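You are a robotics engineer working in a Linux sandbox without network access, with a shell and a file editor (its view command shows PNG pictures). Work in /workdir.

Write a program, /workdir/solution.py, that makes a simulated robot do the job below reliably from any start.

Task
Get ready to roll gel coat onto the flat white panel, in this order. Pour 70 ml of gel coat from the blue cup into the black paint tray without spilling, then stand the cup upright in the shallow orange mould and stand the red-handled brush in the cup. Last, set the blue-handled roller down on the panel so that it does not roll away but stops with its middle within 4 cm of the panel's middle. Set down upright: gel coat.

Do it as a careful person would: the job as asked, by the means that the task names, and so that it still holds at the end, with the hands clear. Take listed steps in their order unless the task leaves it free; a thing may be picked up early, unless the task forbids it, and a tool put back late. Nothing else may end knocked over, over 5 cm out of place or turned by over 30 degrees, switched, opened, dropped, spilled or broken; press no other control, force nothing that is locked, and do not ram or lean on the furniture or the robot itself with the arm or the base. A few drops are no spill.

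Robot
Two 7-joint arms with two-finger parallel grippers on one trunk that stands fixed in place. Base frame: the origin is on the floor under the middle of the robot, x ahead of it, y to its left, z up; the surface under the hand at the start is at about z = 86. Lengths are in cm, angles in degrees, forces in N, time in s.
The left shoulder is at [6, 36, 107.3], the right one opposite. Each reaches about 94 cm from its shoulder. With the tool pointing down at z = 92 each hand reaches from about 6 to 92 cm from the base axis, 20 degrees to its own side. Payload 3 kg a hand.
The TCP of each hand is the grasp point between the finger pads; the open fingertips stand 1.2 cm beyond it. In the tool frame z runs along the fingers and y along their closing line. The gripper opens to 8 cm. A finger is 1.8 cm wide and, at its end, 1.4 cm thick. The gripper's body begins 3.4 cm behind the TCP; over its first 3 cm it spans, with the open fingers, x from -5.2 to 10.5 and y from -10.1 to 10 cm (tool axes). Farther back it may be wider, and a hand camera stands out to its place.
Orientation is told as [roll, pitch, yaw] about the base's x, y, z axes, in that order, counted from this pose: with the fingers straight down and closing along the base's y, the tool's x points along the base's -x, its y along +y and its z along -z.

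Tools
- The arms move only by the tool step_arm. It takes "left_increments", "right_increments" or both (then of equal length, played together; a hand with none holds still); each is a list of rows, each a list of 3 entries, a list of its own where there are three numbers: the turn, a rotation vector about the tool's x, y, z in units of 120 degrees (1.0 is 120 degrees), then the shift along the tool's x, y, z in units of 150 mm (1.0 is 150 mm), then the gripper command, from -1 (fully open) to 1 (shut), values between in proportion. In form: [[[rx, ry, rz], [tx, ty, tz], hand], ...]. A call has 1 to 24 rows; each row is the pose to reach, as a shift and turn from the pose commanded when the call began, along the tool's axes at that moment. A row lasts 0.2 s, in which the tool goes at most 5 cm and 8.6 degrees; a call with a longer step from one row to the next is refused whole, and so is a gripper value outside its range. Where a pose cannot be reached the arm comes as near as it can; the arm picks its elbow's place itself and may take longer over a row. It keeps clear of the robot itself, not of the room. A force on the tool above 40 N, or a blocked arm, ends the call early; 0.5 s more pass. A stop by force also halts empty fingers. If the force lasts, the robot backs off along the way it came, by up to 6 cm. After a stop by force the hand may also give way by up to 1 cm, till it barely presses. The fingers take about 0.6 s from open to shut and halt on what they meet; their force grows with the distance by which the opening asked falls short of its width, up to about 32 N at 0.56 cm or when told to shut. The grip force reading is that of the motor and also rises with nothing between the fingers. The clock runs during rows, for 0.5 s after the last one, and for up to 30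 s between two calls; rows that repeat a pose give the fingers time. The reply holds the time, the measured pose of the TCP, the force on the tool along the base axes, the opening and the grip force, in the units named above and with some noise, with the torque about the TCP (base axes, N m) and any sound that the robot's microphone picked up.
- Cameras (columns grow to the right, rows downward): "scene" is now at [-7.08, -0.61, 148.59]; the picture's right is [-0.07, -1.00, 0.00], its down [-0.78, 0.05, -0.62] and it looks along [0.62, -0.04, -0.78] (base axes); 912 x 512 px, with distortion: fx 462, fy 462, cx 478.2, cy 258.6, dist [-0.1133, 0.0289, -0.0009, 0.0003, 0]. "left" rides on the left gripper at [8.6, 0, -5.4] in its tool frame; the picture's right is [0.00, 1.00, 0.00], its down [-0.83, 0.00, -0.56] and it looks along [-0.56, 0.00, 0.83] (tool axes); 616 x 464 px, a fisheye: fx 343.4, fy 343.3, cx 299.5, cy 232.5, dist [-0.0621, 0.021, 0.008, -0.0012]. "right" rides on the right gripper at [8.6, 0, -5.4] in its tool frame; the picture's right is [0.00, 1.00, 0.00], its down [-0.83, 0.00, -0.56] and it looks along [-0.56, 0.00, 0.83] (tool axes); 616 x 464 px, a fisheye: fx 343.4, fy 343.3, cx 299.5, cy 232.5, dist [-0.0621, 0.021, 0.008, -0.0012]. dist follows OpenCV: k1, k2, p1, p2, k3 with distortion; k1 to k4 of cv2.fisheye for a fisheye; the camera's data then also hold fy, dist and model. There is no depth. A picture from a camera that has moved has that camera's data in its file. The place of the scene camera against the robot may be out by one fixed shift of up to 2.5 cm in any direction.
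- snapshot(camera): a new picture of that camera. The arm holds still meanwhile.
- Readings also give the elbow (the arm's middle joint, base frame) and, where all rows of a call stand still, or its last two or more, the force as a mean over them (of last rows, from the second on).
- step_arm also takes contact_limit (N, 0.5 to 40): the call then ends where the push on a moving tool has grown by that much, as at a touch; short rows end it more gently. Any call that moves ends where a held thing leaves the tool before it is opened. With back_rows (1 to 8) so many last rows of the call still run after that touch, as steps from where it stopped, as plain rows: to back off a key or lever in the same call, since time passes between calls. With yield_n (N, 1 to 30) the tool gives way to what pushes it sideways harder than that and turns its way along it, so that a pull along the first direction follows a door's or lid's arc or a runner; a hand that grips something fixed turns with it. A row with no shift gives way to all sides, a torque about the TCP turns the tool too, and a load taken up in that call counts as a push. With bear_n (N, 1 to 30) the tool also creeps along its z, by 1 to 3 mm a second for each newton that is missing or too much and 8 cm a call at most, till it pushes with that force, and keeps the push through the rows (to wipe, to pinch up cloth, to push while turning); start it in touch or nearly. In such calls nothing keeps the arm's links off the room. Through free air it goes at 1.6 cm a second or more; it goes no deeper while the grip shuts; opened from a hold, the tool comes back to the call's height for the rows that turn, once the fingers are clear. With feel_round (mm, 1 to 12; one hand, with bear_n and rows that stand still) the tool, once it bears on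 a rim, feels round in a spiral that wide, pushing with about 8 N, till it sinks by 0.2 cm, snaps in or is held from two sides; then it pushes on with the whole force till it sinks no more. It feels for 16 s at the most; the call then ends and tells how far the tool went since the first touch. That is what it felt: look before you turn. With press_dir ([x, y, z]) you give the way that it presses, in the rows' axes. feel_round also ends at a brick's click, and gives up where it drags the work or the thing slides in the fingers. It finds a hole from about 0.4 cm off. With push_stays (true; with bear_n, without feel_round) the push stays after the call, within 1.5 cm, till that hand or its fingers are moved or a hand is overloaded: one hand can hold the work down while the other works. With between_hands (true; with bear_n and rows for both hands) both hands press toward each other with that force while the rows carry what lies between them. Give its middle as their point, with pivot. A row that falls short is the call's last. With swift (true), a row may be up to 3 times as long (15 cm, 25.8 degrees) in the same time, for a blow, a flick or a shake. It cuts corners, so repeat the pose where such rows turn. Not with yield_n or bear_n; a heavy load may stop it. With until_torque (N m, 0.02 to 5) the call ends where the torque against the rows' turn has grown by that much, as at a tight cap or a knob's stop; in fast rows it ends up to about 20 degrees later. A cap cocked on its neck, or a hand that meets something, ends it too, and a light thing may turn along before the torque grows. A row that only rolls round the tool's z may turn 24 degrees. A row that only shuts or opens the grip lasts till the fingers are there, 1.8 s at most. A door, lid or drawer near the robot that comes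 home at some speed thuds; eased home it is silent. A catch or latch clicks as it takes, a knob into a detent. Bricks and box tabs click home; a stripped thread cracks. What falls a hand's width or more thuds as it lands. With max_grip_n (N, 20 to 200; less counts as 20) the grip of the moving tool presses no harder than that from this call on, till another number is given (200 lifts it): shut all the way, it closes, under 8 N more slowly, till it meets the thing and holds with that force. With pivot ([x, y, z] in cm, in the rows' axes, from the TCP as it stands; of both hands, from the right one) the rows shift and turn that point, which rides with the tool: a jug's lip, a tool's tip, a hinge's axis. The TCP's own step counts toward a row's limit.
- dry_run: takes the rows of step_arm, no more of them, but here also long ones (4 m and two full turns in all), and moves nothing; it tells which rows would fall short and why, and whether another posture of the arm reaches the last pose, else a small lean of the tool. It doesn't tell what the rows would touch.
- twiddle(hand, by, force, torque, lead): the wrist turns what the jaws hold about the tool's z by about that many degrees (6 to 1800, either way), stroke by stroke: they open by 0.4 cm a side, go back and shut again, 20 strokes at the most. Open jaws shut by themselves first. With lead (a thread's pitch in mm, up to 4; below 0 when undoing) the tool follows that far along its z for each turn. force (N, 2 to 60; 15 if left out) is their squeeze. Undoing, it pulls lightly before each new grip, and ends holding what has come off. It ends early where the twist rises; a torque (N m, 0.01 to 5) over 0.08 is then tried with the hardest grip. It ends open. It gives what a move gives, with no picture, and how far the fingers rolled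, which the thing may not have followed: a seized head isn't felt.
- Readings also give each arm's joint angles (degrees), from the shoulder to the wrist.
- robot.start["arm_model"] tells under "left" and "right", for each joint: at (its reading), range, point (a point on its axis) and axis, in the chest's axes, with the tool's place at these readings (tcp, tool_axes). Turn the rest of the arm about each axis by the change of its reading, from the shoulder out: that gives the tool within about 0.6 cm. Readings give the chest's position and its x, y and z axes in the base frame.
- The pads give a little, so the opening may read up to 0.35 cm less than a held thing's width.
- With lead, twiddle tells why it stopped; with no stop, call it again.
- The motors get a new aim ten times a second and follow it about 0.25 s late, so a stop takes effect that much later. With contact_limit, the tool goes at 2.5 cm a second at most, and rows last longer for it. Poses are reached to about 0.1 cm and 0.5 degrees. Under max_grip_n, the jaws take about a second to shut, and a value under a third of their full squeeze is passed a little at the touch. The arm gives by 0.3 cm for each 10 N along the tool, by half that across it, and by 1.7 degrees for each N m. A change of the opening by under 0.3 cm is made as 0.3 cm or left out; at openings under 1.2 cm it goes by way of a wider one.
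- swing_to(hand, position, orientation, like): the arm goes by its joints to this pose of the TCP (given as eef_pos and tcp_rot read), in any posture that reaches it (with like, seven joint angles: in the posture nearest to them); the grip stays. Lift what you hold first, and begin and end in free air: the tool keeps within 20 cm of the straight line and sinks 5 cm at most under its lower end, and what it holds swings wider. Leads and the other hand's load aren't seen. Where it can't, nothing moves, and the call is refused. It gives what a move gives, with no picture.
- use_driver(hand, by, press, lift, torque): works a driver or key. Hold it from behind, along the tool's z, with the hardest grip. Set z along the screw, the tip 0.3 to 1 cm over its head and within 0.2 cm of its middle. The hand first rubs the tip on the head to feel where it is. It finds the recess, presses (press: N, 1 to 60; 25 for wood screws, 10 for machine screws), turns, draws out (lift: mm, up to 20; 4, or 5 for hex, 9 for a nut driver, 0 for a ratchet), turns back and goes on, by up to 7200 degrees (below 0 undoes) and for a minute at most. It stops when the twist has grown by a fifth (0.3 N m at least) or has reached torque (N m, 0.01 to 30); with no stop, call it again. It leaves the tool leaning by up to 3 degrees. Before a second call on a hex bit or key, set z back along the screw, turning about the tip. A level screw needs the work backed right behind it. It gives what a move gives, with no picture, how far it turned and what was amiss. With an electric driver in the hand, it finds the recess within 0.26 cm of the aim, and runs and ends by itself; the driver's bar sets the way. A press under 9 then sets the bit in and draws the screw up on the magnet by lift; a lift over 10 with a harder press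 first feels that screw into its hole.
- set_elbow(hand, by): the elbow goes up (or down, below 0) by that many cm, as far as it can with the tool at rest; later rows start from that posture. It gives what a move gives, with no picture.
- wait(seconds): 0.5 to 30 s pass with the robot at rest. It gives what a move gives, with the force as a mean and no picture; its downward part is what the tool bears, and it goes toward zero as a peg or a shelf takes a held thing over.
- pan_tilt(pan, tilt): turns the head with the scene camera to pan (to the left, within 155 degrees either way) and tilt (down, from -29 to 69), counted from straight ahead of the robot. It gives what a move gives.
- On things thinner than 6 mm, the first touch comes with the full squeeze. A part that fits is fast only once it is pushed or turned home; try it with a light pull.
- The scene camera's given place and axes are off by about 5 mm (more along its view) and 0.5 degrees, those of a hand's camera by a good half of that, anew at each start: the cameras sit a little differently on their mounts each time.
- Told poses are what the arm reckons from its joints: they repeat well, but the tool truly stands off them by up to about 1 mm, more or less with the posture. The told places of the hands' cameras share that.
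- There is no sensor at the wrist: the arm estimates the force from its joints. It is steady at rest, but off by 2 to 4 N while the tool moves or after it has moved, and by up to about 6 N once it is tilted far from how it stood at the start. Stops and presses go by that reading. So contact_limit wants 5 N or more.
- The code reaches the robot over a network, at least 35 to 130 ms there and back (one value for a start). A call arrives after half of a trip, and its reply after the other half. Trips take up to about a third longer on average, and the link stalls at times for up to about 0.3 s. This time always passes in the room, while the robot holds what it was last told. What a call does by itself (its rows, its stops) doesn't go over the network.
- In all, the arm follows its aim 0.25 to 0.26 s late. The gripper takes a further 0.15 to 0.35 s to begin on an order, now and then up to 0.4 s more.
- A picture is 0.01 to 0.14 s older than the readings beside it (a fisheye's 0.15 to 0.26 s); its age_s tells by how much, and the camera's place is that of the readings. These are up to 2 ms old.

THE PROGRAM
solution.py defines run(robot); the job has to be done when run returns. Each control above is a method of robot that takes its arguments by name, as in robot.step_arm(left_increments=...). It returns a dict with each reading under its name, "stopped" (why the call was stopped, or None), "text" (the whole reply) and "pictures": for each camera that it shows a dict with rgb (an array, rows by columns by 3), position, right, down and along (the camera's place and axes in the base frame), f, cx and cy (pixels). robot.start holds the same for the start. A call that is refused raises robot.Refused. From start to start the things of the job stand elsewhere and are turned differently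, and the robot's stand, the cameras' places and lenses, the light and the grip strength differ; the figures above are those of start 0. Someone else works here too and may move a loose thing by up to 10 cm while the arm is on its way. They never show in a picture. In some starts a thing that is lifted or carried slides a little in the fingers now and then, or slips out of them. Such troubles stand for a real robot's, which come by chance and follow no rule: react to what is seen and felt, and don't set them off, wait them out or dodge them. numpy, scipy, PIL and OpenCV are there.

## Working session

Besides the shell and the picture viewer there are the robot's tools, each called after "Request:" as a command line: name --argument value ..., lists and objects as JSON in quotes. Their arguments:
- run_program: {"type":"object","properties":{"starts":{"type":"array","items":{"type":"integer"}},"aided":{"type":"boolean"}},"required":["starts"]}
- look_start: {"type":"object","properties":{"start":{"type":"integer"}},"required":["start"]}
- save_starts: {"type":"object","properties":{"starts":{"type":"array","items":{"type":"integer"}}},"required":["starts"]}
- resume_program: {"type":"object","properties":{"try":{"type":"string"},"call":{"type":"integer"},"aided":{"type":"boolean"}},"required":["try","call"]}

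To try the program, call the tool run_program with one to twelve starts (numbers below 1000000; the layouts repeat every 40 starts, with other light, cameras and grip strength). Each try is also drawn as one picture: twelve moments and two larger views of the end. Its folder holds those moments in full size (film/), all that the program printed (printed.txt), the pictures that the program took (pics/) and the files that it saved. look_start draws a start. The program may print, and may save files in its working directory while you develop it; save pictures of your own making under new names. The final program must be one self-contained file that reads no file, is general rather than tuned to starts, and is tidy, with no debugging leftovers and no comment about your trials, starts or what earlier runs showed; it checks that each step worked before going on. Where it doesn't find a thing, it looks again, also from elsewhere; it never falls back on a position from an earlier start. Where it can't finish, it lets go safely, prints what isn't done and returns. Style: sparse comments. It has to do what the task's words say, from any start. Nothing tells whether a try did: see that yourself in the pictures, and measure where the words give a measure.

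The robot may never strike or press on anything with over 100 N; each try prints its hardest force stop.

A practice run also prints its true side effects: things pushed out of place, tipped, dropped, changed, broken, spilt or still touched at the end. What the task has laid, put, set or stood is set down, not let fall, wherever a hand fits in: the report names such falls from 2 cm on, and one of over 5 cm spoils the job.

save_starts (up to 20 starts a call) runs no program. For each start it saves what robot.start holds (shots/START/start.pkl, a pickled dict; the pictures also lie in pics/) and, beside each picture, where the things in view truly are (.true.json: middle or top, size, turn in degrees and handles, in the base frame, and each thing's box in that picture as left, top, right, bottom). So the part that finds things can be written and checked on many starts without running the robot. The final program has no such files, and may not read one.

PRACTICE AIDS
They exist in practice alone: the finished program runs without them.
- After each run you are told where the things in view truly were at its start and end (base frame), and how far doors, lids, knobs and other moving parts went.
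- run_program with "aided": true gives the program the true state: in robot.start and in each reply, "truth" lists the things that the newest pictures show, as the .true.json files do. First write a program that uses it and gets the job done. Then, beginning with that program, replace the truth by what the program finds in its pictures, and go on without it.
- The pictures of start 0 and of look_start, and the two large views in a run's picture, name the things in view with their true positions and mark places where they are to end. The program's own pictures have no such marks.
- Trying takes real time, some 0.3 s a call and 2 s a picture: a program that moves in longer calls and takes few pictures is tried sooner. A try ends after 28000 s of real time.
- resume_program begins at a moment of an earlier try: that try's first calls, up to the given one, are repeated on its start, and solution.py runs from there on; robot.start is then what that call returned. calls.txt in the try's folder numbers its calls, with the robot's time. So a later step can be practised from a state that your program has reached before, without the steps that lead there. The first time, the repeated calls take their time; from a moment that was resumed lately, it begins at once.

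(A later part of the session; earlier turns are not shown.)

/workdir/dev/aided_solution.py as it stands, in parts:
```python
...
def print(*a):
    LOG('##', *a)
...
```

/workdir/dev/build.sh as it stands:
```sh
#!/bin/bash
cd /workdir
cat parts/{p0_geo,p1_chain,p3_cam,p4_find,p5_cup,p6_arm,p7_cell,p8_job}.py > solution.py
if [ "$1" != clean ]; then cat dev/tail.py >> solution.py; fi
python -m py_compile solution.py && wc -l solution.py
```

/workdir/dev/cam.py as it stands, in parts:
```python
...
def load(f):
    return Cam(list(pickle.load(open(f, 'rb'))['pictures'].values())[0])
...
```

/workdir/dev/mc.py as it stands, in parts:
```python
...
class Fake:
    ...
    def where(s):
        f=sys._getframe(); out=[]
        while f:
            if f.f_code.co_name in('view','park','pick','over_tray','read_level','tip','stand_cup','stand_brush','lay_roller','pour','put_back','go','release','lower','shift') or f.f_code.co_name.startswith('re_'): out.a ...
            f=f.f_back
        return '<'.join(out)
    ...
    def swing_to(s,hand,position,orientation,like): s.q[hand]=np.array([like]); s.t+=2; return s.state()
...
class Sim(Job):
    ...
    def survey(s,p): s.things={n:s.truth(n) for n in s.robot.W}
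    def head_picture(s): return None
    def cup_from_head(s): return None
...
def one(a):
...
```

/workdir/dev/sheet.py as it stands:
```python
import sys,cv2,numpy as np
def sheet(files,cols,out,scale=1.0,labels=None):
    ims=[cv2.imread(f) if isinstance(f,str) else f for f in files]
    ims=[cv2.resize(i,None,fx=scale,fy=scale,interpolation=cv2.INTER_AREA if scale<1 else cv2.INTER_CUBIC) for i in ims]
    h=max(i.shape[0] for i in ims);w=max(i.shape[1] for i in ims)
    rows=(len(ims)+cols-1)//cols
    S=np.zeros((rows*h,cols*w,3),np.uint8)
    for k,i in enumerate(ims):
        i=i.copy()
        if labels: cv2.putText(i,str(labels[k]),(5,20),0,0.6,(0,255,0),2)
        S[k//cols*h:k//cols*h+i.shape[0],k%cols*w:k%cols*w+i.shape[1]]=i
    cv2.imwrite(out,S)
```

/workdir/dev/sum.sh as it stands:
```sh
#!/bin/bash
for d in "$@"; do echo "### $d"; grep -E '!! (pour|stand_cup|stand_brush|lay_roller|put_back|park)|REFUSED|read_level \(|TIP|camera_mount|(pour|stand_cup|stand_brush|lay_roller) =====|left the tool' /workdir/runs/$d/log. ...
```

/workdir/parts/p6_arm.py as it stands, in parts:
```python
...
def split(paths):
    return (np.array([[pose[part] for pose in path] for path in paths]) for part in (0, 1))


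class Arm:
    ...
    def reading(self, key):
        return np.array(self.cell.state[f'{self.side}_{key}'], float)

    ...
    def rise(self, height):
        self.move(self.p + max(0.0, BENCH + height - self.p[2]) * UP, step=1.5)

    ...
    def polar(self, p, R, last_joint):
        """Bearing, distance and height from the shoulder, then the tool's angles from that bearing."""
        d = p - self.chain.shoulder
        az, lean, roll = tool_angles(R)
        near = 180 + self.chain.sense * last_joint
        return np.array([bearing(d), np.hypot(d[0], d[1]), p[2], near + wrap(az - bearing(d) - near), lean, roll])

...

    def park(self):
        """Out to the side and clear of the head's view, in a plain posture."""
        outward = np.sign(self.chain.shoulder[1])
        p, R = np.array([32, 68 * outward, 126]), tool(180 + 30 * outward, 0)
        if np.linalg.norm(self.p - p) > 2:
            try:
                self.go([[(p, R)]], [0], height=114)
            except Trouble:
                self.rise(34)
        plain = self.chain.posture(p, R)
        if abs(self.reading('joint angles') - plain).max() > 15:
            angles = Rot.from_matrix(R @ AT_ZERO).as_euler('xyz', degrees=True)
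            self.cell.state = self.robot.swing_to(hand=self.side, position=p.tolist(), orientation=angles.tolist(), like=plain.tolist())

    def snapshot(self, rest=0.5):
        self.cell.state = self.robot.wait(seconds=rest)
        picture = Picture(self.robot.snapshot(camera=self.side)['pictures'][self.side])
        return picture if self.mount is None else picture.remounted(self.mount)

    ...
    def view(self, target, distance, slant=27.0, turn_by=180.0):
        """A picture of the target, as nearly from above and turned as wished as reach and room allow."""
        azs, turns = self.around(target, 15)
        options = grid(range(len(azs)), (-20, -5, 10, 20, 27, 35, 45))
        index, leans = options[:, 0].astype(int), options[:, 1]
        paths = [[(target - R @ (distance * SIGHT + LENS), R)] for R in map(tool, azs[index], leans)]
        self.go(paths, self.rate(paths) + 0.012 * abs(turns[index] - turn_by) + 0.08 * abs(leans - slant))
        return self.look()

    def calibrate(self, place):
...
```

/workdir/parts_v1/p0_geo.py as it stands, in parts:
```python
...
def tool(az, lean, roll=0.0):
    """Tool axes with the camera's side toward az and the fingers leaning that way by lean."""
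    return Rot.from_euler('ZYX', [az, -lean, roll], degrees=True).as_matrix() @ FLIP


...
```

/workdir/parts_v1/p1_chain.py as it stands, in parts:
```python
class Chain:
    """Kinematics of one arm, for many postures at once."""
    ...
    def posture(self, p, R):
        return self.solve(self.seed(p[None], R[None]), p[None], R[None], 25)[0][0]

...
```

```bash
cd /workdir && cat dev/t_diag.py; cat > /tmp/d1.py <<'EOF'
import sys
sys.argv=['x']
src=open('/workdir/dev/mc.py').read().split("if __name__=='__main__'")[0]
exec(src)
_go=Arm.go
_al=Arm.along
def go(s,paths,costs,*a,**k):
    w=s.robot.where()
    print('GO',w,s.side,'q',s.reading('joint angles').round(),'polar',s.polar(s.p,s.R,s.reading('joint angles')[6]).round(),file=sys.stderr)
    try:
        k=_go(s,paths,costs,*a,**k)
    finally:
        print('   ->','q',s.reading('joint angles').round(),'polar',s.polar(s.p,s.R,s.reading('joint angles')[6]).round(),'plain',s.chain.posture(s.p,s.R).round(),file=sys.stderr)
    return k
Arm.go=go
print(one(eval(os.environ['C']))[1])
EOF
C="(7,0)" python /tmp/d1.py 2>&1 | cut -c1-200 | head -50
```

```text
exec(open('/workdir/dev/mc.py').read().split("if __name__")[0])
def job(k,seed):
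    W=layout(k,seed); r=Fake(k,W); j=Sim(r); r.job=j; j.state=r.state(); j.survey(None); return j
for k,seed in ((2,6),(7,2),(8,2),(9,3),(12,3),(12,6),(0,3)):
    j=job(k,seed); j.things['cup in mould']=j.things['mould']+[0,0,.6,0]; del j.things['cup']; b=j.things['brush']; print(k,seed,b,j.things['mould'])
    for arm in j.arms:
        for side in (0,180):
            opts=grid((-3.8,),(side,),(-25,-12,0,12,25,38),(0,)); P=[handle_path(b,*o) for o in opts]
            ins=[j.insertions(arm,Load(SimpleNamespace(p=p[2][0],R=p[2][1]),'brush',b[:3]+UP,tipped(b[3],0),None),j.things['cup in mould'])[2].min() for p in P]
            print('  ',arm.side,side,'reach',arm.rate(P,[],4.8),'room',arm.rate(P,j.boxes('brush'),4.8),'ins',np.array(ins))
GO go<park left q [ -2.  -8.  -1. 101.  -0.  86.  -3.] polar [  3.  52. 125. 177.   0.   0.]
   -> q [-22. -28. -22. 117. -10.  90. -11.] polar [ 51.  41. 126. 159.   0.  -0.] plain [-51. -26.  -0. 117.  -0.  89. -21.]
GO go<park right q [ 14. -14.   8. 111.   2.  83.  22.] polar [ 23.  49. 122. 157.  -0.   0.]
   -> q [-17. -29. -25. 117. -12.  90.  -9.] polar [-51.  41. 126. 201.  -0.   0.] plain [-51. -26.   0. 117.   0.  89. -21.]
GO go<view<pour left q [-51. -26.  -0. 117.  -0.  89. -21.] polar [ 51.  41. 126. 159.   0.  -0.]
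   -> q [-34.  16.  22.  83.   2.  89.  48.] polar [ 13.  61. 117. 228.  10.   0.] plain [-16.  15.   0.  83.   7.  89.  45.]
GO go<view<pour left q [-34.  16.  22.  83.   2.  89.  48.] polar [ 13.  61. 117. 228.  10.   0.]
   -> q [-38.  -5.  26. 115.   6.  65. -40.] polar [ 10.  55. 113. 144.  -5.  -0.] plain [-11.  -4.   0. 115.   3.  65. -38.]
GO go<view<pour left q [-38.  -5.  26. 115.   6.  65. -40.] polar [ 10.  55. 113. 144.  -5.  -0.]
   -> q [-29.  15.  31. 101. -38.  70. -77.] polar [  8.  63. 108.  79.  27.  -0.] plain [  0.  13.  -1. 102. -29.  66. -81.]
GO go<view<pour left q [-29.  15.  31. 101. -38.  70. -77.] polar [  8.  63. 108.  79.  27.  -0.]
   -> q [-17.  30.  29.  64. -37. 104. -59.] polar [  6.  66. 118. 109.  27.   0.] plain [  3.  27.  -1.  65. -24. 100. -65.]
GO go<view<pour left q [-17.  30.  29.  64. -37. 104. -59.] polar [  6.  66. 118. 109.  27.   0.]
   -> q [ 22.  34.  54.  63. -54.  98. -83.] polar [-47.  69. 122.  79.  27.  -0.] plain [ 55.  25.  -1.  66. -27.  88. -93.]
GO go<view<pour left q [ 22.  34.  54.  63. -54.  98. -83.] polar [-47.  69. 122.  79.  27.  -0.]
   -> q [-13.  16.  53.  88. -34.  98. -54.] polar [-24.  58. 118. 110.  27.   0.] plain [ 33.  10.  -1.  89. -24.  94. -60.]
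GO go<pick<pour left q [-13.  16.  53.  88. -34.  98. -54.] polar [-24.  58. 118. 110.  27.   0.]
   -> q [-12.  21.  51. 114. -51.  76. -47.] polar [-25.  56.  99.  95.  35.   0.] plain [ 36.  14.  -2. 115. -37.  66. -56.]
GO go<over_tray<pour left q [-19.  12.  52. 114. -45.  74. -57.] polar [-20.  56. 105.  90.  35.   0.]
   -> q [ 28.  44.  51.  75. -56. 103. -40.] polar [-52.  66. 103. 114.  35.   0.] plain [ 62.  33.  -1.  78. -28.  89. -52.]
GO go<stand_cup left q [ 33.  63.  40.  35. -67. 104. -68.] polar [-37.  76. 103.  99.  35.  -0.]
   -> q [ 12.  69.  61.  13. -93. 116. -84.] polar [ -8.  74. 111.  92.  35.   4.] plain [ 18.  51.  -2.  40. -33. 100. -81.]
GO go<put_back left q [ 12.  69.  58.  13. -90. 113. -82.] polar [ -8.  75. 111.  94.  35.   0.]
   -> q [ 12.  69.  58.  13. -90. 113. -82.] polar [ -8.  75. 111.  94.  35.   0.] plain [ 18.  51.  -2.  40. -33.  98. -79.]
GO go<put_back left q [ 17.  62.   2.  27. -36.  98. -77.] polar [ -8.  77. 105.  96.  35.  -1.]
   -> q [ 17.  62.   2.  27. -36.  98. -77.] polar [ -8.  77. 105.  96.  35.  -1.] plain [ 18.  61.  -2.  29. -32.  97. -77.]
GO go<park left q [ 18.  63.  -3.  25. -31.  99. -79.] polar [ -8.  77. 106.  96.  35.  -1.]
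   -> q [ 18.  63.  -3.  25. -31.  99. -79.] polar [ -8.  77. 106.  96.  35.  -1.] plain [ 18.  61.  -3.  29. -32.  98. -78.]
GO go<park left q [ 34.  61. -65.  29.  19. 100. -94.] polar [ -8.  75. 118.  95.  35.  -4.]
   -> q [  39.   61. -132.  113.   44.  111.  -64.] polar [ 51.  41. 126. 159.  -0.  -0.] plain [-51. -26.  -0. 117.  -0.  89. -21.]
GO go<view<stand_cup left q [-51. -26.  -0. 117.  -0.  89. -21.] polar [ 51.  41. 126. 159.   0.  -0.]
   -> q [-20.  29.  25.  63. -27. 103. -50.] polar [  9.  65. 118. 121.  20.   0.] plain [ -3.  27.  -0.  64. -16. 101. -55.]
GO go<view<stand_cup left q [-20.  29.  25.  63. -27. 103. -50.] polar [  9.  65. 118. 121.  20.   0.]
   -> q [ -3.  13.  41.  89. -31.  97. -56.] polar [-24.  58. 118. 110.  27.   0.] plain [ 33.  10.  -1.  89. -24.  94. -61.]
GO go<pick<stand_cup left q [ -3.  13.  41.  89. -31.  97. -56.] polar [-24.  58. 118. 110.  27.   0.]
   -> q [  -6.   26.   14.  109.  -41.   15. -136.] polar [-9. 72. 99. 11. 35.  0.] plain [  13.   25.   -5.  111.  -20.   11. -151.]
GO go<stand_cup left q [ -10.   29.   21.   95.  -34.   25. -146.] polar [ -8.  77. 105.  10.  35.  -0.]
   -> q [-15.  26.  29.  85. -44.  89. -59.] polar [  2.  65. 109.  98.  35.  -0.] plain [  9.  23.  -1.  86. -33.  84. -65.]
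GO go<view<stand_brush left q [-19.  27.  27.  94. -46.  80. -57.] polar [  5.  64. 102.  95.  35.  -0.]
   -> q [-15.  30.  27.  63. -36. 104. -59.] polar [  6.  66. 118. 109.  27.   0.] plain [  3.  28.  -1.  64. -24. 100. -65.]
GO go<view<stand_brush left q [-15.  30.  27.  63. -36. 104. -59.] polar [  6.  66. 118. 109.  27.   0.]
   -> q [-18. -10.  34. 125. -23.  84. -49.] polar [ -6.  44. 109. 115.  35.   0.] plain [ 19.  -8.  -0. 125. -27.  86. -45.]
GO go<park<stand_brush left q [-18. -10.  34. 125. -23.  84. -49.] polar [ -6.  44. 109. 115.  35.   0.]
   -> q [-53. -26.   1. 117.   1.  89. -21.] polar [ 51.  41. 126. 159.  -0.  -0.] plain [-51. -26.  -0. 117.  -0.  89. -21.]
GO go<pick<stand_brush left q [-53. -26.   1. 117.   1.  89. -21.] polar [ 51.  41. 126. 159.  -0.  -0.]
   -> q [-38. -27.  21. 155.  44.  53.  76.] polar [  9.  39. 102. 293.  25.  -0.] plain [-18. -26.   2. 156.  34.  48.  83.]
GO go<stand_brush left q [-36. -17.  23. 158.  50.  41.  69.] polar [  9.  39.  95. 293.  25.   0.]
   -> q [ 79. -41. -84. 125.  33.  16. -85.] polar [ 10.  64. 115. 135. -65.   0.] plain [ -21.    1.    3.  120.   83.   47. -110.]
GO go<park<stand_brush left q [ 59. -39. -71. 129.  32.  26. -81.] polar [ 15.  59. 120. 130. -65.   0.]
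   -> q [-17. -29. -25. 117. -12.  90.  -9.] polar [ 51.  41. 126. 159.  -0.  -0.] plain [-51. -26.  -0. 117.  -0.  89. -21.]
```

```bash
cd /workdir && for d in 013_start0 013_start2 013_start5; do echo $d; grep -E "step_arm" runs/$d/log.txt | grep -E "go<" | sed -E 's/.*step_arm (.) +([0-9]+) ([^ ]+) \[[^]]*\] (\[[^]]*\]).*/\1 \3 \4/' | awk '{$1=$1};1' | cut -c1-80 | awk 'NR%2==0' | head -30; done; grep -l set_elbow dev/*.py; python - <<'EOF'
exec(open('/workdir/dev/data.py').read())
s=pickle.load(open('/workdir/shots/0/start.pkl','rb'))
c=Chain(s,'left'); print(c.points, s['left_elbow'], c.lo,c.hi)
EOF
```

```text
013_start0
r play<go<park<use [-14 -30 -27 117 -13 90 -8]
l play<go<view<calibrate [-22 -21 18 131 10 66 -45]
l play<go<view<locate [-10 9 26 92 -27 94 -57]
l play<go<view<locate [ 0 -2 36 104 -22 91 -59]
l play<go<over_tray<pour [ 17 31 44 92 -54 84 -55]
l play<go<stand_cup [ 24 5 -2 112 -33 78 -59]
l play<go<view<locate [ 23 -29 0 142 -18 88 -37]
l play<go<park<use [-14 -30 -27 117 -13 90 -8]
l play<go<pick<stand_brush [-35 -38 12 162 41 80 45]
l play<go<park [-49 -25 -1 117 -1 89 -20]
l play<go<view<locate [-12 6 28 95 -26 94 -58]
l play<go<park<use [-41 -8 2 102 -2 90 -25]
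l play<go<pick<stand_brush [-36 -34 12 151 40 86 50]
l play<go<park [-46 -10 -4 102 -1 88 -20]
l play<go<view<locate [-14 -4 29 106 -22 91 -59]
l play<go<view<locate [-10 -36 31 144 -4 85 -52]
l play<go<park<use [-52 -26 1 117 0 89 -22]
l play<go<pick<stand_brush [-35 -39 16 162 39 74 51]
l play<go<park [-52 -26 1 117 0 88 -20]
l play<go<view<locate [-14 7 31 95 -26 94 -57]
l play<go<park<use [-52 -9 8 102 0 90 -25]
l play<go<pick<stand_brush [-44 -28 15 153 29 71 42]
l play<go<stand_brush [ -2 -23 -7 142 48 39 -80]
l play<go<park<stand_brush [-30 -16 -13 112 2 75 -31]
r play<go<view<calibrate [-36 -14 14 117 10 84 42]
r play<go<view<calibrate [-23 -14 20 134 -26 61 -79]
r play<go<view<locate [ 14 45 35 59 -51 78 -96]
r play<go<pick<lay_roller [-31 -6 14 134 15 51 -1]
r play<go<park [-48 -25 -2 116 -1 89 -20]
r play<go<view<lay_roller [-29 -17 17 120 4 87 -4]
013_start2
r play<go<park<use [-14 -30 -28 117 -13 90 -8]
l play<go<view<calibrate [-26 -8 29 118 8 65 -41]
l play<go<view<locate [ -6 27 35 70 -38 102 -57]
l play<go<view<locate [ 1 -32 34 128 -5 94 -57]
l play<go<over_tray<pour [ 12 15 54 109 -30 94 -27]
l play<go<stand_cup [-104 -23 122 101 -12 74 -75]
l play<go<view<locate [-107 32 129 131 -36 97 -20]
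l play<go<park<use [-148 55 132 114 -39 106 17]
l play<go<stand_brush [-24 -12 21 121 4 69 3]
l play<go<stand_brush [ 6 7 -16 112 67 82 -118]
l play<go<park<stand_brush [-39 -26 -9 117 -4 89 -17]
r play<go<view<calibrate [-25 -27 13 137 10 66 -46]
r play<go<view<locate [-17 3 23 109 -25 82 -54]
r play<go<pick<lay_roller [-28 0 20 125 -14 68 -74]
r play<go<lay_roller [ -17 21 34 110 -22 36 -192]
r play<go<view<locate [ -4 33 42 75 -42 97 -52]
r play<go<park [-60 -26 6 117 3 88 -24]
013_start5
r play<go<park<use [-20 -28 -23 117 -11 90 -11]
l play<go<view<calibrate [-25 -25 15 135 10 66 -46]
l play<go<view<locate [-16 4 24 99 -25 92 -58]
l play<go<view<locate [ -3 -9 39 110 -18 89 -61]
l play<go<over_tray<pour [ 15 24 47 103 -50 80 -53]
l play<go<stand_cup [-58 14 80 112 -44 86 -50]
l play<go<view<locate [-82 28 130 130 -34 95 -23]
l play<go<park<use [-147 55 132 113 -40 106 18]
r play<go<view<calibrate [ 12 24 54 80 -11 91 56]
r play<go<view<calibrate [ 16 28 63 98 -52 79 -70]
r play<go<stand_brush [ 15 -14 41 132 50 28 -57]
r play<go<park<stand_brush [-22 -13 14 118 18 49 -31]
r play<go<view<locate [-27 -4 13 116 -18 86 -42]
r play<go<view<locate [-12 10 27 101 -26 84 -54]
r play<go<pick<lay_roller [-36 -18 13 138 -3 51 -48]
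r play<go<lay_roller [ -9 12 25 103 -9 76 73]
r play<go<view<locate [-12 16 36 95 -16 86 -8]
r play<go<park [-42 4 14 90 -6 92 -37]
[[  6.03  35.99 107.31]
 [  6.03  35.99 107.31]
 [ -2.57  35.99 137.72]
 [  5.37  36.01 139.96]
 [ 44.65  36.09 140.08]
 [ 44.65  36.09 140.08]
 [ 53.45  36.11 129.38]] [5.31, 35.99, 140.0] [-164.  -99. -164.    6. -164.  -33. -209.] [164.  99. 164. 174. 164. 179. 119.]
```

```bash
cd /workdir && cat > /tmp/e.py <<'EOF'
import sys; sys.path.insert(0,'/workdir/dev'); from ed import sub
sub('p6_arm.py',
('''    def park(self):''','''    def snapshot('''),
'''    def straighten(self):
        """Swings back to the plain posture, from which the joints drift as the hand moves about."""
        plain = self.chain.posture(self.p, self.R)
        if abs(self.reading('joint angles') - plain).max() > 20:
            with suppress(self.robot.Refused):
                self.cell.state = self.robot.swing_to(hand=self.side, position=self.p.tolist(), like=plain.tolist(),
                                                      orientation=self.reading('tcp_rot').tolist())

    def park(self):
        """Out to the side and clear of the head's view."""
        outward = np.sign(self.chain.shoulder[1])
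        p, R = np.array([32, 68 * outward, 126]), tool(180 + 30 * outward, 0)
        if np.linalg.norm(self.p - p) > 2:
            try:
                self.go([[(p, R)]], [0], height=114)
            except Trouble:
                self.rise(34)
                self.straighten()
                self.go([[(p, R)]], [0], height=114)
        self.straighten()

''',
'''0.08 * abs(leans - slant))
''','''0.08 * abs(leans - slant))
        self.straighten()
''')
EOF
python /tmp/e.py && dev/build.sh && sed -i "s/    def head_picture(s): return None/    def head_picture(s): return None\n    def guesses(s,n):\n        yield from [s.things.pop(n)[:3]]*2\n        s.robot.log.insert(0,'GUESS '+n)\n        yield from [s.truth(n)[:3]]*2/" dev/mc.py && time python dev/mc.py "[(k,0) for k in range(20)]+[(k,s) for k in (1,7,12,15,18,19) for s in (100,101,102)]"
```

```text
1418 solution.py
 0/0 ok   t=295  {('body', 'brush'): (0.2, 'pick<stand_brush')} 
15/0 ok   t=308  {('body', 'fan'): (-1.2, 'go<view<lay_roller'), ('load', 'flap'): (-3.5, 'go<lay_roller')} 
 1/100 ok   t=291  {('body', 'brush'): (0.2, 'pick<stand_brush')} 
 1/101 ok   t=433 ['lay_roller: the left arm has no way there @lay_roller>take_handle>pick_handle>pick>go', 'lay_roller: the left arm has no way there @lay_roller>take_handle>pick_handle>pick>go'] {('body', 'roller'): (-0.6, 'pick<shift<lay_roller'), ('shift', 'roller'): 'right'} ['dry short 14/19 [ 163.   -9.  -91.  122.   -0.   26. -209.] go<pick<lay_roller', 'dry short 13/19 [ 158.  -10.  -84.  129.   -5.   21. -209.] go<pick<lay_roller']
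      cu(35,20,-102) tr(40,-10,-90) mo(56,30,80) br(29,35,-160) ro(30,-50,73) pa(66,-7,-177)
 7/100 ok   t=358  {('body', 'brush'): (0.2, 'pick<shift<stand_brush'), ('shift', 'brush'): 'left'} 
 7/101 ok   t=387 ['stand_cup: the left arm fell short @stand_cup>go>play']  ['short 0.9 [ 36.  73.  57.  13. -89. 111. -78.] go<stand_cup', 'short 1.4 [ 35.  73.  58.  13. -90. 111. -78.] go<stand_cup']
      cu(55,11,86) tr(58,-12,2) mo(69,47,-89) br(52,33,-47) ro(50,-41,-110) pa(87,-20,-178)
12/100 ok   t=281  {('load', 'fan'): (-0.5, 'go<lay_roller')} 
12/101 FAIL t=326 ['stand_brush: the right arm has no way there @stand_brush>take_handle>pick_handle>pick>go', 'stand_brush: the right arm fell short @stand_brush>take_handle>pick_handle>pick>go>play']  ['dry short 10/16 [ 164.  -31.  -92.  120.  -36.   36. -184.] go<pick<stand_brush', 'dry short 10/16 [ 160.  -15.  -91.  125.   -1.   26. -209.] go<pick<stand_brush']
      cu(54,15,-50) tr(42,-13,-179) mo(58,41,-89) br(31,34,95) ro(70,-30,-100) pa(74,-5,2)
12/102 ok   t=279  {('load', 'fan'): (-0.3, 'go<lay_roller')} 
15/100 ok   t=306  {('body', 'fan'): (-1.2, 'go<view<lay_roller'), ('load', 'flap'): (-3.5, 'go<lay_roller')} 
15/101 ok   t=331  {('body', 'fan'): (-1.1, 'pick<lay_roller'), ('load', 'flap'): (-3.5, 'go<lay_roller')} 
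15/102 ok   t=336  {('body', 'fan'): (-1.1, 'pick<lay_roller'), ('load', 'flap'): (-3.5, 'go<lay_roller')} 
18/101 ok   t=366  {('shift', 'roller'): 'left'} 
19/101 ok   t=293  {('body', 'brush'): (0.2, 'pick<stand_brush')} 
19/102 ok   t=536 ['stand_brush: the right arm fell short @stand_brush>go>play', 'stand_brush: the right arm fell short @stand_brush>go>play'] {('shift', 'brush'): 'right'} ['short 2.6 [ 82.  52. -13.  25.  -3. 124. -34.] go<stand_brush', 'short 5.3 [ 82.  52. -16.  25.  -1. 124. -35.] go<stand_brush']
      cu(37,8,-30) tr(39,-18,173) mo(62,18,85) br(26,25,-76) ro(36,-64,85) pa(69,-23,-179)
37 of 38
real	2m52.673s
user	5m30.631s
sys	0m1.090s
```

Request:
run_program --starts '[3,14,7,18,15,4]' --aided true

```text
start 3: the program ran to its end; ended at 1053 s after 568 calls; force stops 0; side effects: none; picture: runs/014_start3/film.png
truly, at the start (base frame, cm): gel coat cup middle [45.0, 5.0, 91.0], turned -90.0 degrees; paint tray middle [44.1, -18.1, 89.2], turned -178.0 degrees; mould top [65.2, 18.2, 86.6], turned -105.0 degrees; laminating brush middle [39.6, 19.7, 86.8], turned -44.0 degrees; resin roller middle [44.5, -58.9, 87.2], turned 172.0 degrees; fibreglass panel middle [75.0, -23.5, 86.6], turned 67.0 degrees; hatch mould middle [65.2, 18.2, 87.3], turned -105.0 degrees; mixing cup middle [86.5, 24.0, 91.0], turned -90.0 degrees; mixing cup middle [84.5, 34.0, 91.0], turned -90.0 degrees
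truly, at the end (base frame, cm): gel coat cup middle [65.2, 18.2, 91.6], turned -100.0 degrees; paint tray middle [44.1, -18.1, 89.2], turned -178.0 degrees; mould top [65.2, 18.2, 86.6], turned -105.0 degrees; laminating brush middle [65.2, 18.4, 98.0], turned 73.0 degrees; resin roller middle [74.5, -21.9, 88.4], turned -57.0 degrees; fibreglass panel middle [75.0, -23.5, 86.6], turned 67.0 degrees
truly, parts that move: roller drum turns from 0 (shut) to 360 (open) degrees: 1.3 at the start, 1.3 to 12.6 on the way, 7.8 at the end; catalyst pump slides from 0 (shut) to 13 (open) mm: -0 at the start, -0 to -0 on the way, -0 at the end; resin scale tare button slides from 0 (shut) to 2 (open) mm: -0 at the start, -0 to -0 on the way, -0 at the end; fume fan vanes turns from 0 (shut) to 180 (open) degrees: 0 at the start, 0 to 0 on the way, 0 at the end; fume fan speed dial turns from 0 (shut) to 120 (open) degrees: 0 at the start, 0 to 0 on the way, 0 at the end; vice jaw slides from 0 (shut) to 80 (open) mm: 0 at the start, 0 to 0 on the way, 0 at the end; vice screw bar turns from 0 (shut) to 200 (open) degrees: 0 at the start, 0 to 0 on the way, 0 at the end; left carton flap turns from 0 (shut) to 190 (open) degrees: 200.2 at the start, 200.2 to 200.2 on the way, 200.2 at the end
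All done.

start 14: the program ran to its end; ended at 685 s after 372 calls; force stops 0; side effects: none; picture: runs/014_start14/film.png
truly, at the start (base frame, cm): gel coat cup middle [58.9, 23.6, 91.0], turned -115.0 degrees; paint tray middle [55.2, -7.0, 89.2], turned 91.0 degrees; mould top [76.5, 35.0, 86.6], turned -90.0 degrees; laminating brush middle [50.7, 47.5, 86.8], turned -152.0 degrees; resin roller middle [48.0, -37.7, 87.3], turned -159.0 degrees; fibreglass panel middle [83.9, -4.3, 86.6], turned 161.0 degrees; hatch mould middle [76.5, 35.0, 87.3], turned -90.0 degrees
truly, at the end (base frame, cm): gel coat cup middle [76.5, 34.8, 91.6], turned -102.0 degrees; paint tray middle [55.2, -7.0, 89.2], turned 91.0 degrees; mould top [76.5, 35.0, 86.6], turned -90.0 degrees; laminating brush middle [76.7, 34.7, 98.0], turned -32.0 degrees; resin roller middle [82.8, -6.0, 88.4], turned 32.0 degrees; fibreglass panel middle [83.9, -4.3, 86.6], turned 161.0 degrees; vice jaw middle [40.0, 92.0, 93.0], slid to 0.0 (shut 0.0, open 8.0); vice screw bar middle [32.5, 92.0, 90.6], turned to 0.0 degrees (shut 0.0, open 200.0); front carton flap middle [57.0, -90.3, 97.9], turned to 214.2 degrees (shut 0.0, open 190.0)
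truly, parts that move: vice jaw slides from 0 (shut) to 80 (open) mm: 0 at the start, 0 to 0 on the way, 0 at the end; vice screw bar turns from 0 (shut) to 200 (open) degrees: 0 at the start, 0 to 0 on the way, 0 at the end; front carton flap turns from 0 (shut) to 190 (open) degrees: 214.2 at the start, 214.2 to 214.2 on the way, 214.2 at the end; catalyst pump slides from 0 (shut) to 13 (open) mm: -0 at the start, -0 to -0 on the way, -0 at the end; resin scale tare button slides from 0 (shut) to 2 (open) mm: -0 at the start, -0 to -0 on the way, -0 at the end; roller drum turns from 0 (shut) to 360 (open) degrees: 45.5 at the start, 4.8 to 98.2 on the way, 5 at the end; fume fan vanes turns from 0 (shut) to 180 (open) degrees: 0 at the start, 0 to 0 on the way, 0 at the end; fume fan speed dial turns from 0 (shut) to 120 (open) degrees: 0 at the start, 0 to 0 on the way, 0 at the end
All done.

start 7: the program ran to its end; ended at 598 s after 334 calls; force stops 0; side effects: none; picture: runs/014_start7/film.png
truly, at the start (base frame, cm): gel coat cup middle [59.0, 17.4, 91.0], turned 105.0 degrees; paint tray middle [57.6, -12.2, 89.2], turned 2.0 degrees; mould top [69.2, 46.9, 86.6], turned -89.0 degrees; laminating brush middle [46.8, 38.7, 86.8], turned -58.0 degrees; resin roller middle [46.0, -42.1, 87.2], turned -92.0 degrees; fibreglass panel middle [87.0, -19.9, 86.6], turned -178.0 degrees; hatch mould middle [69.2, 46.9, 87.3], turned -89.0 degrees
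truly, at the end (base frame, cm): gel coat cup middle [69.1, 46.7, 91.6], turned 117.0 degrees; paint tray middle [57.6, -12.2, 89.2], turned 2.0 degrees; mould top [69.2, 46.9, 86.6], turned -89.0 degrees; laminating brush middle [69.0, 46.7, 98.0], turned -21.0 degrees; resin roller middle [87.5, -22.1, 88.4], turned 132.0 degrees; fibreglass panel middle [87.0, -19.9, 86.6], turned -178.0 degrees; front carton flap middle [57.0, -90.3, 97.9], turned to 214.2 degrees (shut 0.0, open 190.0)
truly, parts that move: vice jaw slides from 0 (shut) to 80 (open) mm: 0 at the start, 0 to 0 on the way, 0 at the end; vice screw bar turns from 0 (shut) to 200 (open) degrees: 0 at the start, 0 to 0 on the way, 0 at the end; roller drum turns from 0 (shut) to 360 (open) degrees: 0.9 at the start, 0.9 to 112.9 on the way, 112.8 at the end; front carton flap turns from 0 (shut) to 190 (open) degrees: 214.2 at the start, 214.2 to 214.2 on the way, 214.2 at the end; vent cock turns from 0 (shut) to 90 (open) degrees: 0 at the start, 0 to 0 on the way, 0 at the end; resin scale tare button slides from 0 (shut) to 2 (open) mm: -0 at the start, -0 to -0 on the way, -0 at the end; fume fan speed dial turns from 0 (shut) to 120 (open) degrees: 0 at the start, 0 to 0 on the way, 0 at the end; fume fan vanes turns from 0 (shut) to 180 (open) degrees: 0 at the start, 0 to 0 on the way, 0 at the end
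All done.

start 18: the program ran to its end; ended at 389 s after 237 calls; force stops 0; side effects: none; picture: runs/014_start18/film.png
truly, at the start (base frame, cm): gel coat cup middle [58.2, 27.1, 91.0], turned 92.0 degrees; paint tray middle [59.1, 2.3, 89.2], turned 178.0 degrees; mould top [68.8, 47.0, 86.6], turned 174.0 degrees; laminating brush middle [45.3, 45.5, 86.8], turned -83.0 degrees; resin roller middle [48.5, -39.0, 87.2], turned 5.0 degrees; fibreglass panel middle [86.7, -7.0, 86.6], turned -9.0 degrees; hatch mould middle [68.8, 47.0, 87.3], turned 174.0 degrees
truly, at the end (base frame, cm): gel coat cup middle [68.8, 46.8, 91.6], turned 105.0 degrees; paint tray middle [59.1, 2.3, 89.2], turned 178.0 degrees; mould top [68.8, 47.0, 86.6], turned 174.0 degrees; laminating brush middle [69.0, 46.7, 98.0], turned -21.0 degrees; resin roller middle [85.2, -7.4, 88.3], turned 64.0 degrees; fibreglass panel middle [86.7, -7.0, 86.6], turned -9.0 degrees; front carton flap middle [57.0, -80.3, 97.9], turned to 214.2 degrees (shut 0.0, open 190.0); rubber mallet middle [53.0, -69.7, 88.6], turned -94.0 degrees
truly, parts that move: front carton flap turns from 0 (shut) to 190 (open) degrees: 214.2 at the start, 214.2 to 214.2 on the way, 214.2 at the end; resin scale tare button slides from 0 (shut) to 2 (open) mm: -0 at the start, -0 to -0 on the way, -0 at the end; catalyst pump slides from 0 (shut) to 13 (open) mm: -0 at the start, -0 to -0 on the way, -0 at the end; roller drum turns from 0 (shut) to 360 (open) degrees: 1.2 at the start, -2.7 to 37.5 on the way, 37.5 at the end; fume fan speed dial turns from 0 (shut) to 120 (open) degrees: 0 at the start, 0 to 0 on the way, 0 at the end; fume fan vanes turns from 0 (shut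) to 180 (open) degrees: 0 at the start, 0 to 0 on the way, 0 at the end; left carton flap turns from 0 (shut) to 190 (open) degrees: 200.2 at the start, 200.2 to 200.2 on the way, 200.2 at the end; back carton flap turns from 0 (shut) to 190 (open) degrees: 6.7 at the start, 6.7 to 6.7 on the way, 6.7 at the end
All done.

start 15: the program ran to its end; ended at 1286 s after 672 calls; force stops 0; side effects: none; picture: runs/014_start15/film.png
truly, at the start (base frame, cm): gel coat cup middle [60.7, 4.2, 91.0], turned -177.0 degrees; paint tray middle [43.2, -18.9, 89.2], turned -13.0 degrees; mould top [53.7, 25.9, 86.6], turned 80.0 degrees; laminating brush middle [35.1, 21.1, 86.8], turned 87.0 degrees; resin roller middle [61.1, -56.1, 87.2], turned 69.0 degrees; fibreglass panel middle [73.2, -30.4, 86.6], turned 0.0 degrees; fume fan vanes middle [93.4, -12.1, 112.5], turned to 0.0 degrees (shut 0.0, open 180.0); hatch mould middle [53.7, 25.9, 87.3], turned 80.0 degrees; roller drum middle [65.9, -44.8, 87.2], turned to 0.9 degrees (shut 0.0, open 360.0)
truly, at the end (base frame, cm): gel coat cup middle [53.4, 25.6, 91.6], turned -130.0 degrees; paint tray middle [43.2, -18.9, 89.2], turned -13.0 degrees; mould top [53.7, 25.9, 86.6], turned 80.0 degrees; laminating brush middle [53.4, 25.5, 98.0], turned -86.0 degrees; resin roller middle [71.7, -31.6, 88.4], turned 60.0 degrees; fibreglass panel middle [73.2, -30.4, 86.6], turned 0.0 degrees; left carton flap middle [64.1, -75.0, 99.0], turned to 200.2 degrees (shut 0.0, open 190.0); front carton flap middle [42.0, -100.3, 97.9], turned to 214.2 degrees (shut 0.0, open 190.0)
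truly, parts that move: fume fan vanes turns from 0 (shut) to 180 (open) degrees: 0 at the start, 0 to 0 on the way, 0 at the end; roller drum turns from 0 (shut) to 360 (open) degrees: 0.9 at the start, 0.7 to 28 on the way, 27.2 at the end; vice jaw slides from 0 (shut) to 80 (open) mm: 0 at the start, 0 to 0 on the way, 0 at the end; left carton flap turns from 0 (shut) to 190 (open) degrees: 200.2 at the start, 200.2 to 200.2 on the way, 200.2 at the end; front carton flap turns from 0 (shut) to 190 (open) degrees: 214.2 at the start, 214.2 to 214.2 on the way, 214.2 at the end; resin scale tare button slides from 0 (shut) to 2 (open) mm: -0 at the start, -0 to -0 on the way, -0 at the end; fume fan speed dial turns from 0 (shut) to 120 (open) degrees: 0 at the start, 0 to 0 on the way, 0 at the end; dial turns from 0 (shut) to 355 (open) degrees: 0 at the start, 0 to 0 on the way, 0 at the end
All done.

start 4: the program ran to its end; ended at 458 s after 278 calls; force stops 0; side effects: none; picture: runs/014_start4/film.png
truly, at the start (base frame, cm): gel coat cup middle [45.1, 21.6, 91.0], turned -91.0 degrees; paint tray middle [37.2, -28.9, 89.2], turned -179.0 degrees; mould top [61.5, 25.0, 86.6], turned -90.0 degrees; laminating brush middle [30.7, 12.7, 86.8], turned -47.0 degrees; resin roller middle [43.9, -56.5, 87.2], turned -167.0 degrees; fibreglass panel middle [72.7, -13.6, 86.6], turned 6.0 degrees; hatch mould middle [61.5, 25.0, 87.3], turned -90.0 degrees; fume fan vanes middle [93.5, -12.1, 112.5], turned to 0.0 degrees (shut 0.0, open 180.0); mixing cup middle [81.5, 24.0, 91.0], turned -90.0 degrees; mixing cup middle [79.5, 34.0, 91.0], turned -90.0 degrees; fume fan speed dial middle [90.7, -11.3, 90.7], turned to 0.0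 degrees (shut 0.0, open 120.0); wax sponge middle [90.0, -31.5, 87.3]; fume fan middle [97.5, -13.1, 105.9], turned -105.0 degrees; black cable middle [80.5, -49.9, 86.4]
truly, at the end (base frame, cm): gel coat cup middle [61.6, 25.7, 91.6], turned -99.0 degrees; paint tray middle [37.2, -28.9, 89.2], turned -179.0 degrees; mould top [61.5, 25.0, 86.6], turned -90.0 degrees; laminating brush middle [61.2, 23.7, 97.8], turned 78.0 degrees; resin roller middle [71.3, -15.3, 88.4], turned 61.0 degrees; fibreglass panel middle [72.7, -13.6, 86.6], turned 6.0 degrees; left carton flap middle [64.1, -75.0, 99.0], turned to 200.2 degrees (shut 0.0, open 190.0); front carton flap middle [42.0, -100.3, 97.9], turned to 214.2 degrees (shut 0.0, open 190.0)
truly, parts that move: fume fan vanes turns from 0 (shut) to 180 (open) degrees: 0 at the start, 0 to 0 on the way, 0 at the end; fume fan speed dial turns from 0 (shut) to 120 (open) degrees: 0 at the start, 0 to 0 on the way, 0 at the end; roller drum turns from 0 (shut) to 360 (open) degrees: 0.9 at the start, 0.9 to 17.6 on the way, 17.6 at the end; left carton flap turns from 0 (shut) to 190 (open) degrees: 200.2 at the start, 200.2 to 200.2 on the way, 200.2 at the end; front carton flap turns from 0 (shut) to 190 (open) degrees: 214.2 at the start, 214.2 to 214.2 on the way, 214.2 at the end; catalyst pump slides from 0 (shut) to 13 (open) mm: -0 at the start, -0 to -0 on the way, -0 at the end; resin scale tare button slides from 0 (shut) to 2 (open) mm: -0 at the start, -0 to -0 on the way, -0 at the end; vice jaw slides from 0 (shut) to 80 (open) mm: 0 at the start, 0 to 0 on the way, 0 at the end
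All done.
```

```bash
cd /workdir; dev/sum.sh 014_start{3,14,7,18,15,4}
```

```text
### 014_start3
[  33.7 #20] camera_mount [ 0.32  0.07  0.12 -0.09 -0.1  -0.21] 
[  82.6 #62] read_level (133.8, False) 
[ 110.5 #71] tip TIP (133.8, 63.8) 69.43 
[ 118.6 #79] read_level (70.7, False) 
[ 147.3 #88] tip TIP (70.7, 63.8) 70.99 
[ 155.8 #96] read_level (66.3, False) 
[ 184.6 #105] tip TIP (66.3, 63.8) 71.73 
[ 193.0 #113] read_level (63.4, False) 
[ 193.0 #113] pour ===== None 
[ 218.5 #129] stand_cup ===== None 
[ 258.6 #157] camera_mount [ 0.36 -0.25  0.15 -0.04  0.03  0.04] 
[ 314.5 #192] stand_brush ===== None 
[ 372.3 #225] !! lay_roller Trouble the panel is no longer where it was
[ 464.0 #275] !! lay_roller Trouble the panel is no longer where it was
[ 560.8 #325] !! lay_roller Trouble the panel is no longer where it was
[ 665.4 #376] !! lay_roller Trouble the panel is no longer where it was
[ 781.6 #436] !! lay_roller Trouble the panel is no longer where it was
[ 883.5 #487] !! lay_roller Trouble the panel is no longer where it was
[1034.1 #558] lay_roller ===== None 
### 014_start14
[  36.2 #20] camera_mount [ 0.29 -0.28  0.61  0.03 -0.05 -0.06] 
[  91.8 #62] read_level (134.4, False) 
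[ 123.0 #71] tip TIP (134.4, 64.4) 69.31 
[ 133.7 #79] read_level (75.7, False) 
[ 164.6 #88] tip TIP (75.7, 64.4) 71.70 
[ 175.1 #96] read_level (73.8, True) 
[ 206.6 #105] tip TIP (73.8, 64.4) 69.31 
[ 217.3 #113] read_level (71.1, False) 
[ 247.6 #122] tip TIP (71.1, 64.4) 70.84 
[ 257.8 #130] read_level (65.3, False) 
[ 257.8 #130] pour ===== None 
[ 285.8 #147] stand_cup ===== None 
[ 361.2 #194] stand_brush ===== None 
[ 380.0 #207] camera_mount [ 0.12  0.09  0.7  -0.09 -0.02 -0.24] 
[ 429.2 #234] !! lay_roller Trouble the panel is no longer where it was
[ 453.9 #245] !! put_back Trouble the right arm fell short
[ 460.6 #250] !! put_back Trouble the right arm fell short
[ 468.0 #255] !! put_back Trouble the right arm fell short
[ 663.7 #362] lay_roller ===== None 
### 014_start7
[  32.9 #20] camera_mount [ 0.09 -0.01 -0.02  0.09 -0.17  0.11] 
[  86.0 #62] read_level (134.2, False) 
[ 115.7 #71] tip TIP (134.2, 64.2) 69.35 
[ 126.2 #79] read_level (128.2, True) 
[ 156.2 #88] tip TIP (128.2, 64.2) 69.35 
[ 166.4 #96] read_level (75.2, False) 
[ 196.6 #105] tip TIP (75.2, 64.2) 71.68 
[ 206.4 #113] read_level (66.8, False) 
[ 235.8 #122] tip TIP (66.8, 64.2) 72.44 
[ 245.4 #130] read_level (64.4, False) 
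[ 245.4 #130] pour ===== None 
[ 271.7 #147] stand_cup ===== None 
[ 349.4 #195] stand_brush ===== None 
[ 368.1 #208] camera_mount [ 0.24  0.17 -0.16  0.13  0.37 -0.14] 
[ 405.4 #233]    step_arm r 22 play<go<carry<lay_roller [ 45.59 -38.33 102.93] [ -6 -14  -9 140  26  73  63] F [-0.1  0.  -0.9] w 1.33 stopped in row 4 (right hand): the 
[ 405.4 #233] !! go Trouble stopped in row 4 (right hand): the held thing left the tool; the commanded pose is now the measured one
[ 405.4 #233] !! lay_roller Trouble stopped in row 4 (right hand): the held thing left the tool; the commanded pose is now the measured one
[ 473.5 #271]    step_arm r 8 play<move<pick<pick_handle [ 45.51 -37.44  92.69] [  9  -3 -21 145  30  59  55] F [-2.5 -1.5 -0.6] w 0.0 stopped in row 6 (right hand): the 
[ 473.5 #271] !! pick Trouble stopped in row 6 (right hand): the held thing left the tool; the commanded pose is now the measured one
[ 473.5 #271] !! lay_roller Trouble stopped in row 6 (right hand): the held thing left the tool; the commanded pose is now the measured one
[ 577.5 #324] lay_roller ===== None 
### 014_start18
[  34.0 #22] camera_mount [ 0.07 -0.23  0.08 -0.02  0.35  0.09] 
[  80.1 #62] read_level (134.7, False) 
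[ 108.2 #71] tip TIP (134.7, 64.7) 69.26 
[ 116.2 #79] read_level (76.4, False) 
[ 144.8 #88] tip TIP (76.4, 64.7) 71.73 
[ 153.3 #96] read_level (65.4, False) 
[ 153.3 #96] pour ===== None 
[ 179.1 #113] stand_cup ===== None 
[ 252.8 #160] stand_brush ===== None 
[ 273.4 #174] camera_mount [ 0.19  0.09 -0.05 -0.78 -0.11  0.31] 
[ 369.2 #227] lay_roller ===== None 
### 014_start15
[  34.8 #21] camera_mount [ 0.38  0.1  -0.09 -0.14 -0.1   0.1 ] 
[  88.2 #63] read_level (134.7, False) 
[ 117.9 #72] tip TIP (134.7, 64.7) 69.25 
[ 127.4 #80] read_level (75.3, False) 
[ 157.8 #89] tip TIP (75.3, 64.7) 71.51 
[ 167.6 #97] read_level (70.5, False) 
[ 197.0 #106] tip TIP (70.5, 64.7) 72.87 
[ 206.8 #114] read_level (67.5, False) 
[ 236.2 #123] tip TIP (67.5, 64.7) 73.66 
[ 246.0 #131] read_level (64.7, True) 
[ 246.0 #131] pour ===== None 
[ 270.7 #148] stand_cup ===== None 
[ 345.1 #197] stand_brush ===== None 
[ 360.8 #209] camera_mount [ 0.4  -0.09  0.35 -0.34  0.06 -0.25] 
[ 423.6 #243] !! lay_roller Trouble the panel is no longer where it was
[ 519.1 #293] !! lay_roller Trouble the panel is no longer where it was
[ 619.5 #344] !! lay_roller Trouble the panel is no longer where it was
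[ 726.4 #396] !! lay_roller Trouble the panel is no longer where it was
[ 827.8 #446] !! lay_roller Trouble the panel is no longer where it was
[ 935.3 #497] !! lay_roller Trouble the panel is no longer where it was
[1040.4 #549] !! lay_roller Trouble the panel is no longer where it was
[1152.3 #603] !! lay_roller Trouble the panel is no longer where it was
[1268.9 #662] lay_roller ===== None 
### 014_start4
[  32.7 #20] camera_mount [ 0.53 -0.2  -0.01 -0.01 -0.03 -0.16] 
[  91.9 #65] read_level (134.1, False) 
[ 120.5 #76] tip TIP (134.1, 64.1) 69.38 
[ 129.4 #86] read_level (83.0, False) 
[ 157.5 #97] tip TIP (83.0, 64.1) 72.63 
[ 165.7 #107] read_level (64.1, False) 
[ 165.7 #107] pour ===== None 
[ 192.6 #124] stand_cup ===== None 
[ 233.7 #152] camera_mount [ 0.19  0.16  0.16  0.   -0.02 -0.6 ] 
[ 254.8 #166]    step_arm r 22 play<go<stand_brush [ 36.75  12.95 114.51] [ 53  -3   2 114  16  60 -61] F [-1.1 -0.6  2.3] w 0.0 stopped in row 20 (right hand): the held 
[ 254.8 #166] !! go Trouble stopped in row 20 (right hand): the held thing left the tool; the commanded pose is now the measured one
[ 254.8 #166] !! stand_brush Trouble stopped in row 20 (right hand): the held thing left the tool; the commanded pose is now the measured one
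[ 356.7 #226] stand_brush ===== None 
[ 438.9 #268] lay_roller ===== None 
```

```bash
cd /workdir && cat dev/show3.py; for d in 014_start3 014_start14 014_start15; do grep -E "snap.*lay_roller|follow|panel" runs/$d/log.txt | grep -A3 -E "snap.*right lay_roller$" | head -8 | cut -c1-220; done
```

```text
import sys,pickle,cv2,glob; sys.path.insert(0,'/workdir/dev')
from sheet import *
def f_of(D,n): return sorted(glob.glob(f'/workdir/runs/{D}/{int(n):02d}_*.pkl'))[0]
def pic(D,n): return list(pickle.load(open(f_of(D,n),'rb'))['pictures'].values())[0]['rgb'][:,:,::-1]
if __name__=='__main__':
    cols,scale=int(sys.argv[1]),float(sys.argv[2]); ims=[];labs=[]
    for a in sys.argv[3:]:
        D,ns=a.split(':')
        for n in ns.split(','): ims.append(pic(D,n)); labs.append(D[4:]+' '+f_of(D,n).split('/')[-1][:-4])
    sheet(ims,cols,'/workdir/dev/a.png',scale,labs)
[ 372.3 #225] snap 47 right lay_roller
[ 372.3 #225] search panel [(0.18, 73.2, -36.1, 47.7), (0.15, 79.0, -31.9, 29.2), (0.13, 83.3, -34.0, 112.0)] (0.1s)
[ 372.3 #225] !! follow Trouble the panel is no longer where it was
[ 372.3 #225] !! lay_roller Trouble the panel is no longer where it was
--
[ 464.0 #275] snap 53 right lay_roller
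[ 464.0 #275] search panel [(0.18, 83.0, -33.5, 84.2), (0.17, 76.1, -34.9, 103.3), (0.1, 81.4, -30.6, 28.3)] (0.0s)
[ 464.0 #275] !! follow Trouble the panel is no longer where it was
[ 429.2 #234] snap 49 right lay_roller
[ 429.2 #234] search panel [(0.26, 76.5, 3.6, 182.9), (0.18, 80.5, 1.6, 134.2), (0.06, 78.5, -3.1, 162.9)] (0.1s)
[ 429.2 #234] !! follow Trouble the panel is no longer where it was
[ 429.2 #234] !! lay_roller Trouble the panel is no longer where it was
--
[ 639.8 #353] snap 65 right lay_roller
[ 639.8 #353] search panel [(0.32, 79.8, -3.0, 180.8), (0.27, 79.7, 3.6, 180.9), (0.19, 92.0, -18.5, 145.2)] (0.0s)
[ 639.8 #353] follow panel True [ 83.84  -4.36  86.   160.05] {'centre': [83.9, -4.3, 86.6], 'yaw': 161.0, 'tilt': 0} (0.1s)
[ 408.9 #237] snap 49 right lay_roller
[ 408.9 #237] search panel [(0.3, 59.7, -43.3, 14.4), (0.19, 78.1, -19.9, 36.0), (0.11, 64.1, -35.4, -38.4)] (0.1s)
[ 408.9 #237] follow panel False [ 59.66 -43.32  86.    14.4 ] {'centre': [73.2, -30.4, 86.6], 'yaw': 0.0, 'tilt': 0} (0.1s)
[ 423.6 #243] snap 50 right lay_roller
[ 423.6 #243] search panel [(0.22, 64.5, -53.6, 32.4), (0.17, 63.6, -54.1, -9.9), (0.12, 63.9, -47.7, 10.7)] (0.0s)
[ 423.6 #243] !! follow Trouble the panel is no longer where it was
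[ 423.6 #243] !! lay_roller Trouble the panel is no longer where it was
--
```

```bash
cd /workdir && python dev/show3.py 3 0.75 014_start3:47,53 014_start14:49,65 014_start15:49,50
```

```text
(no output)
```

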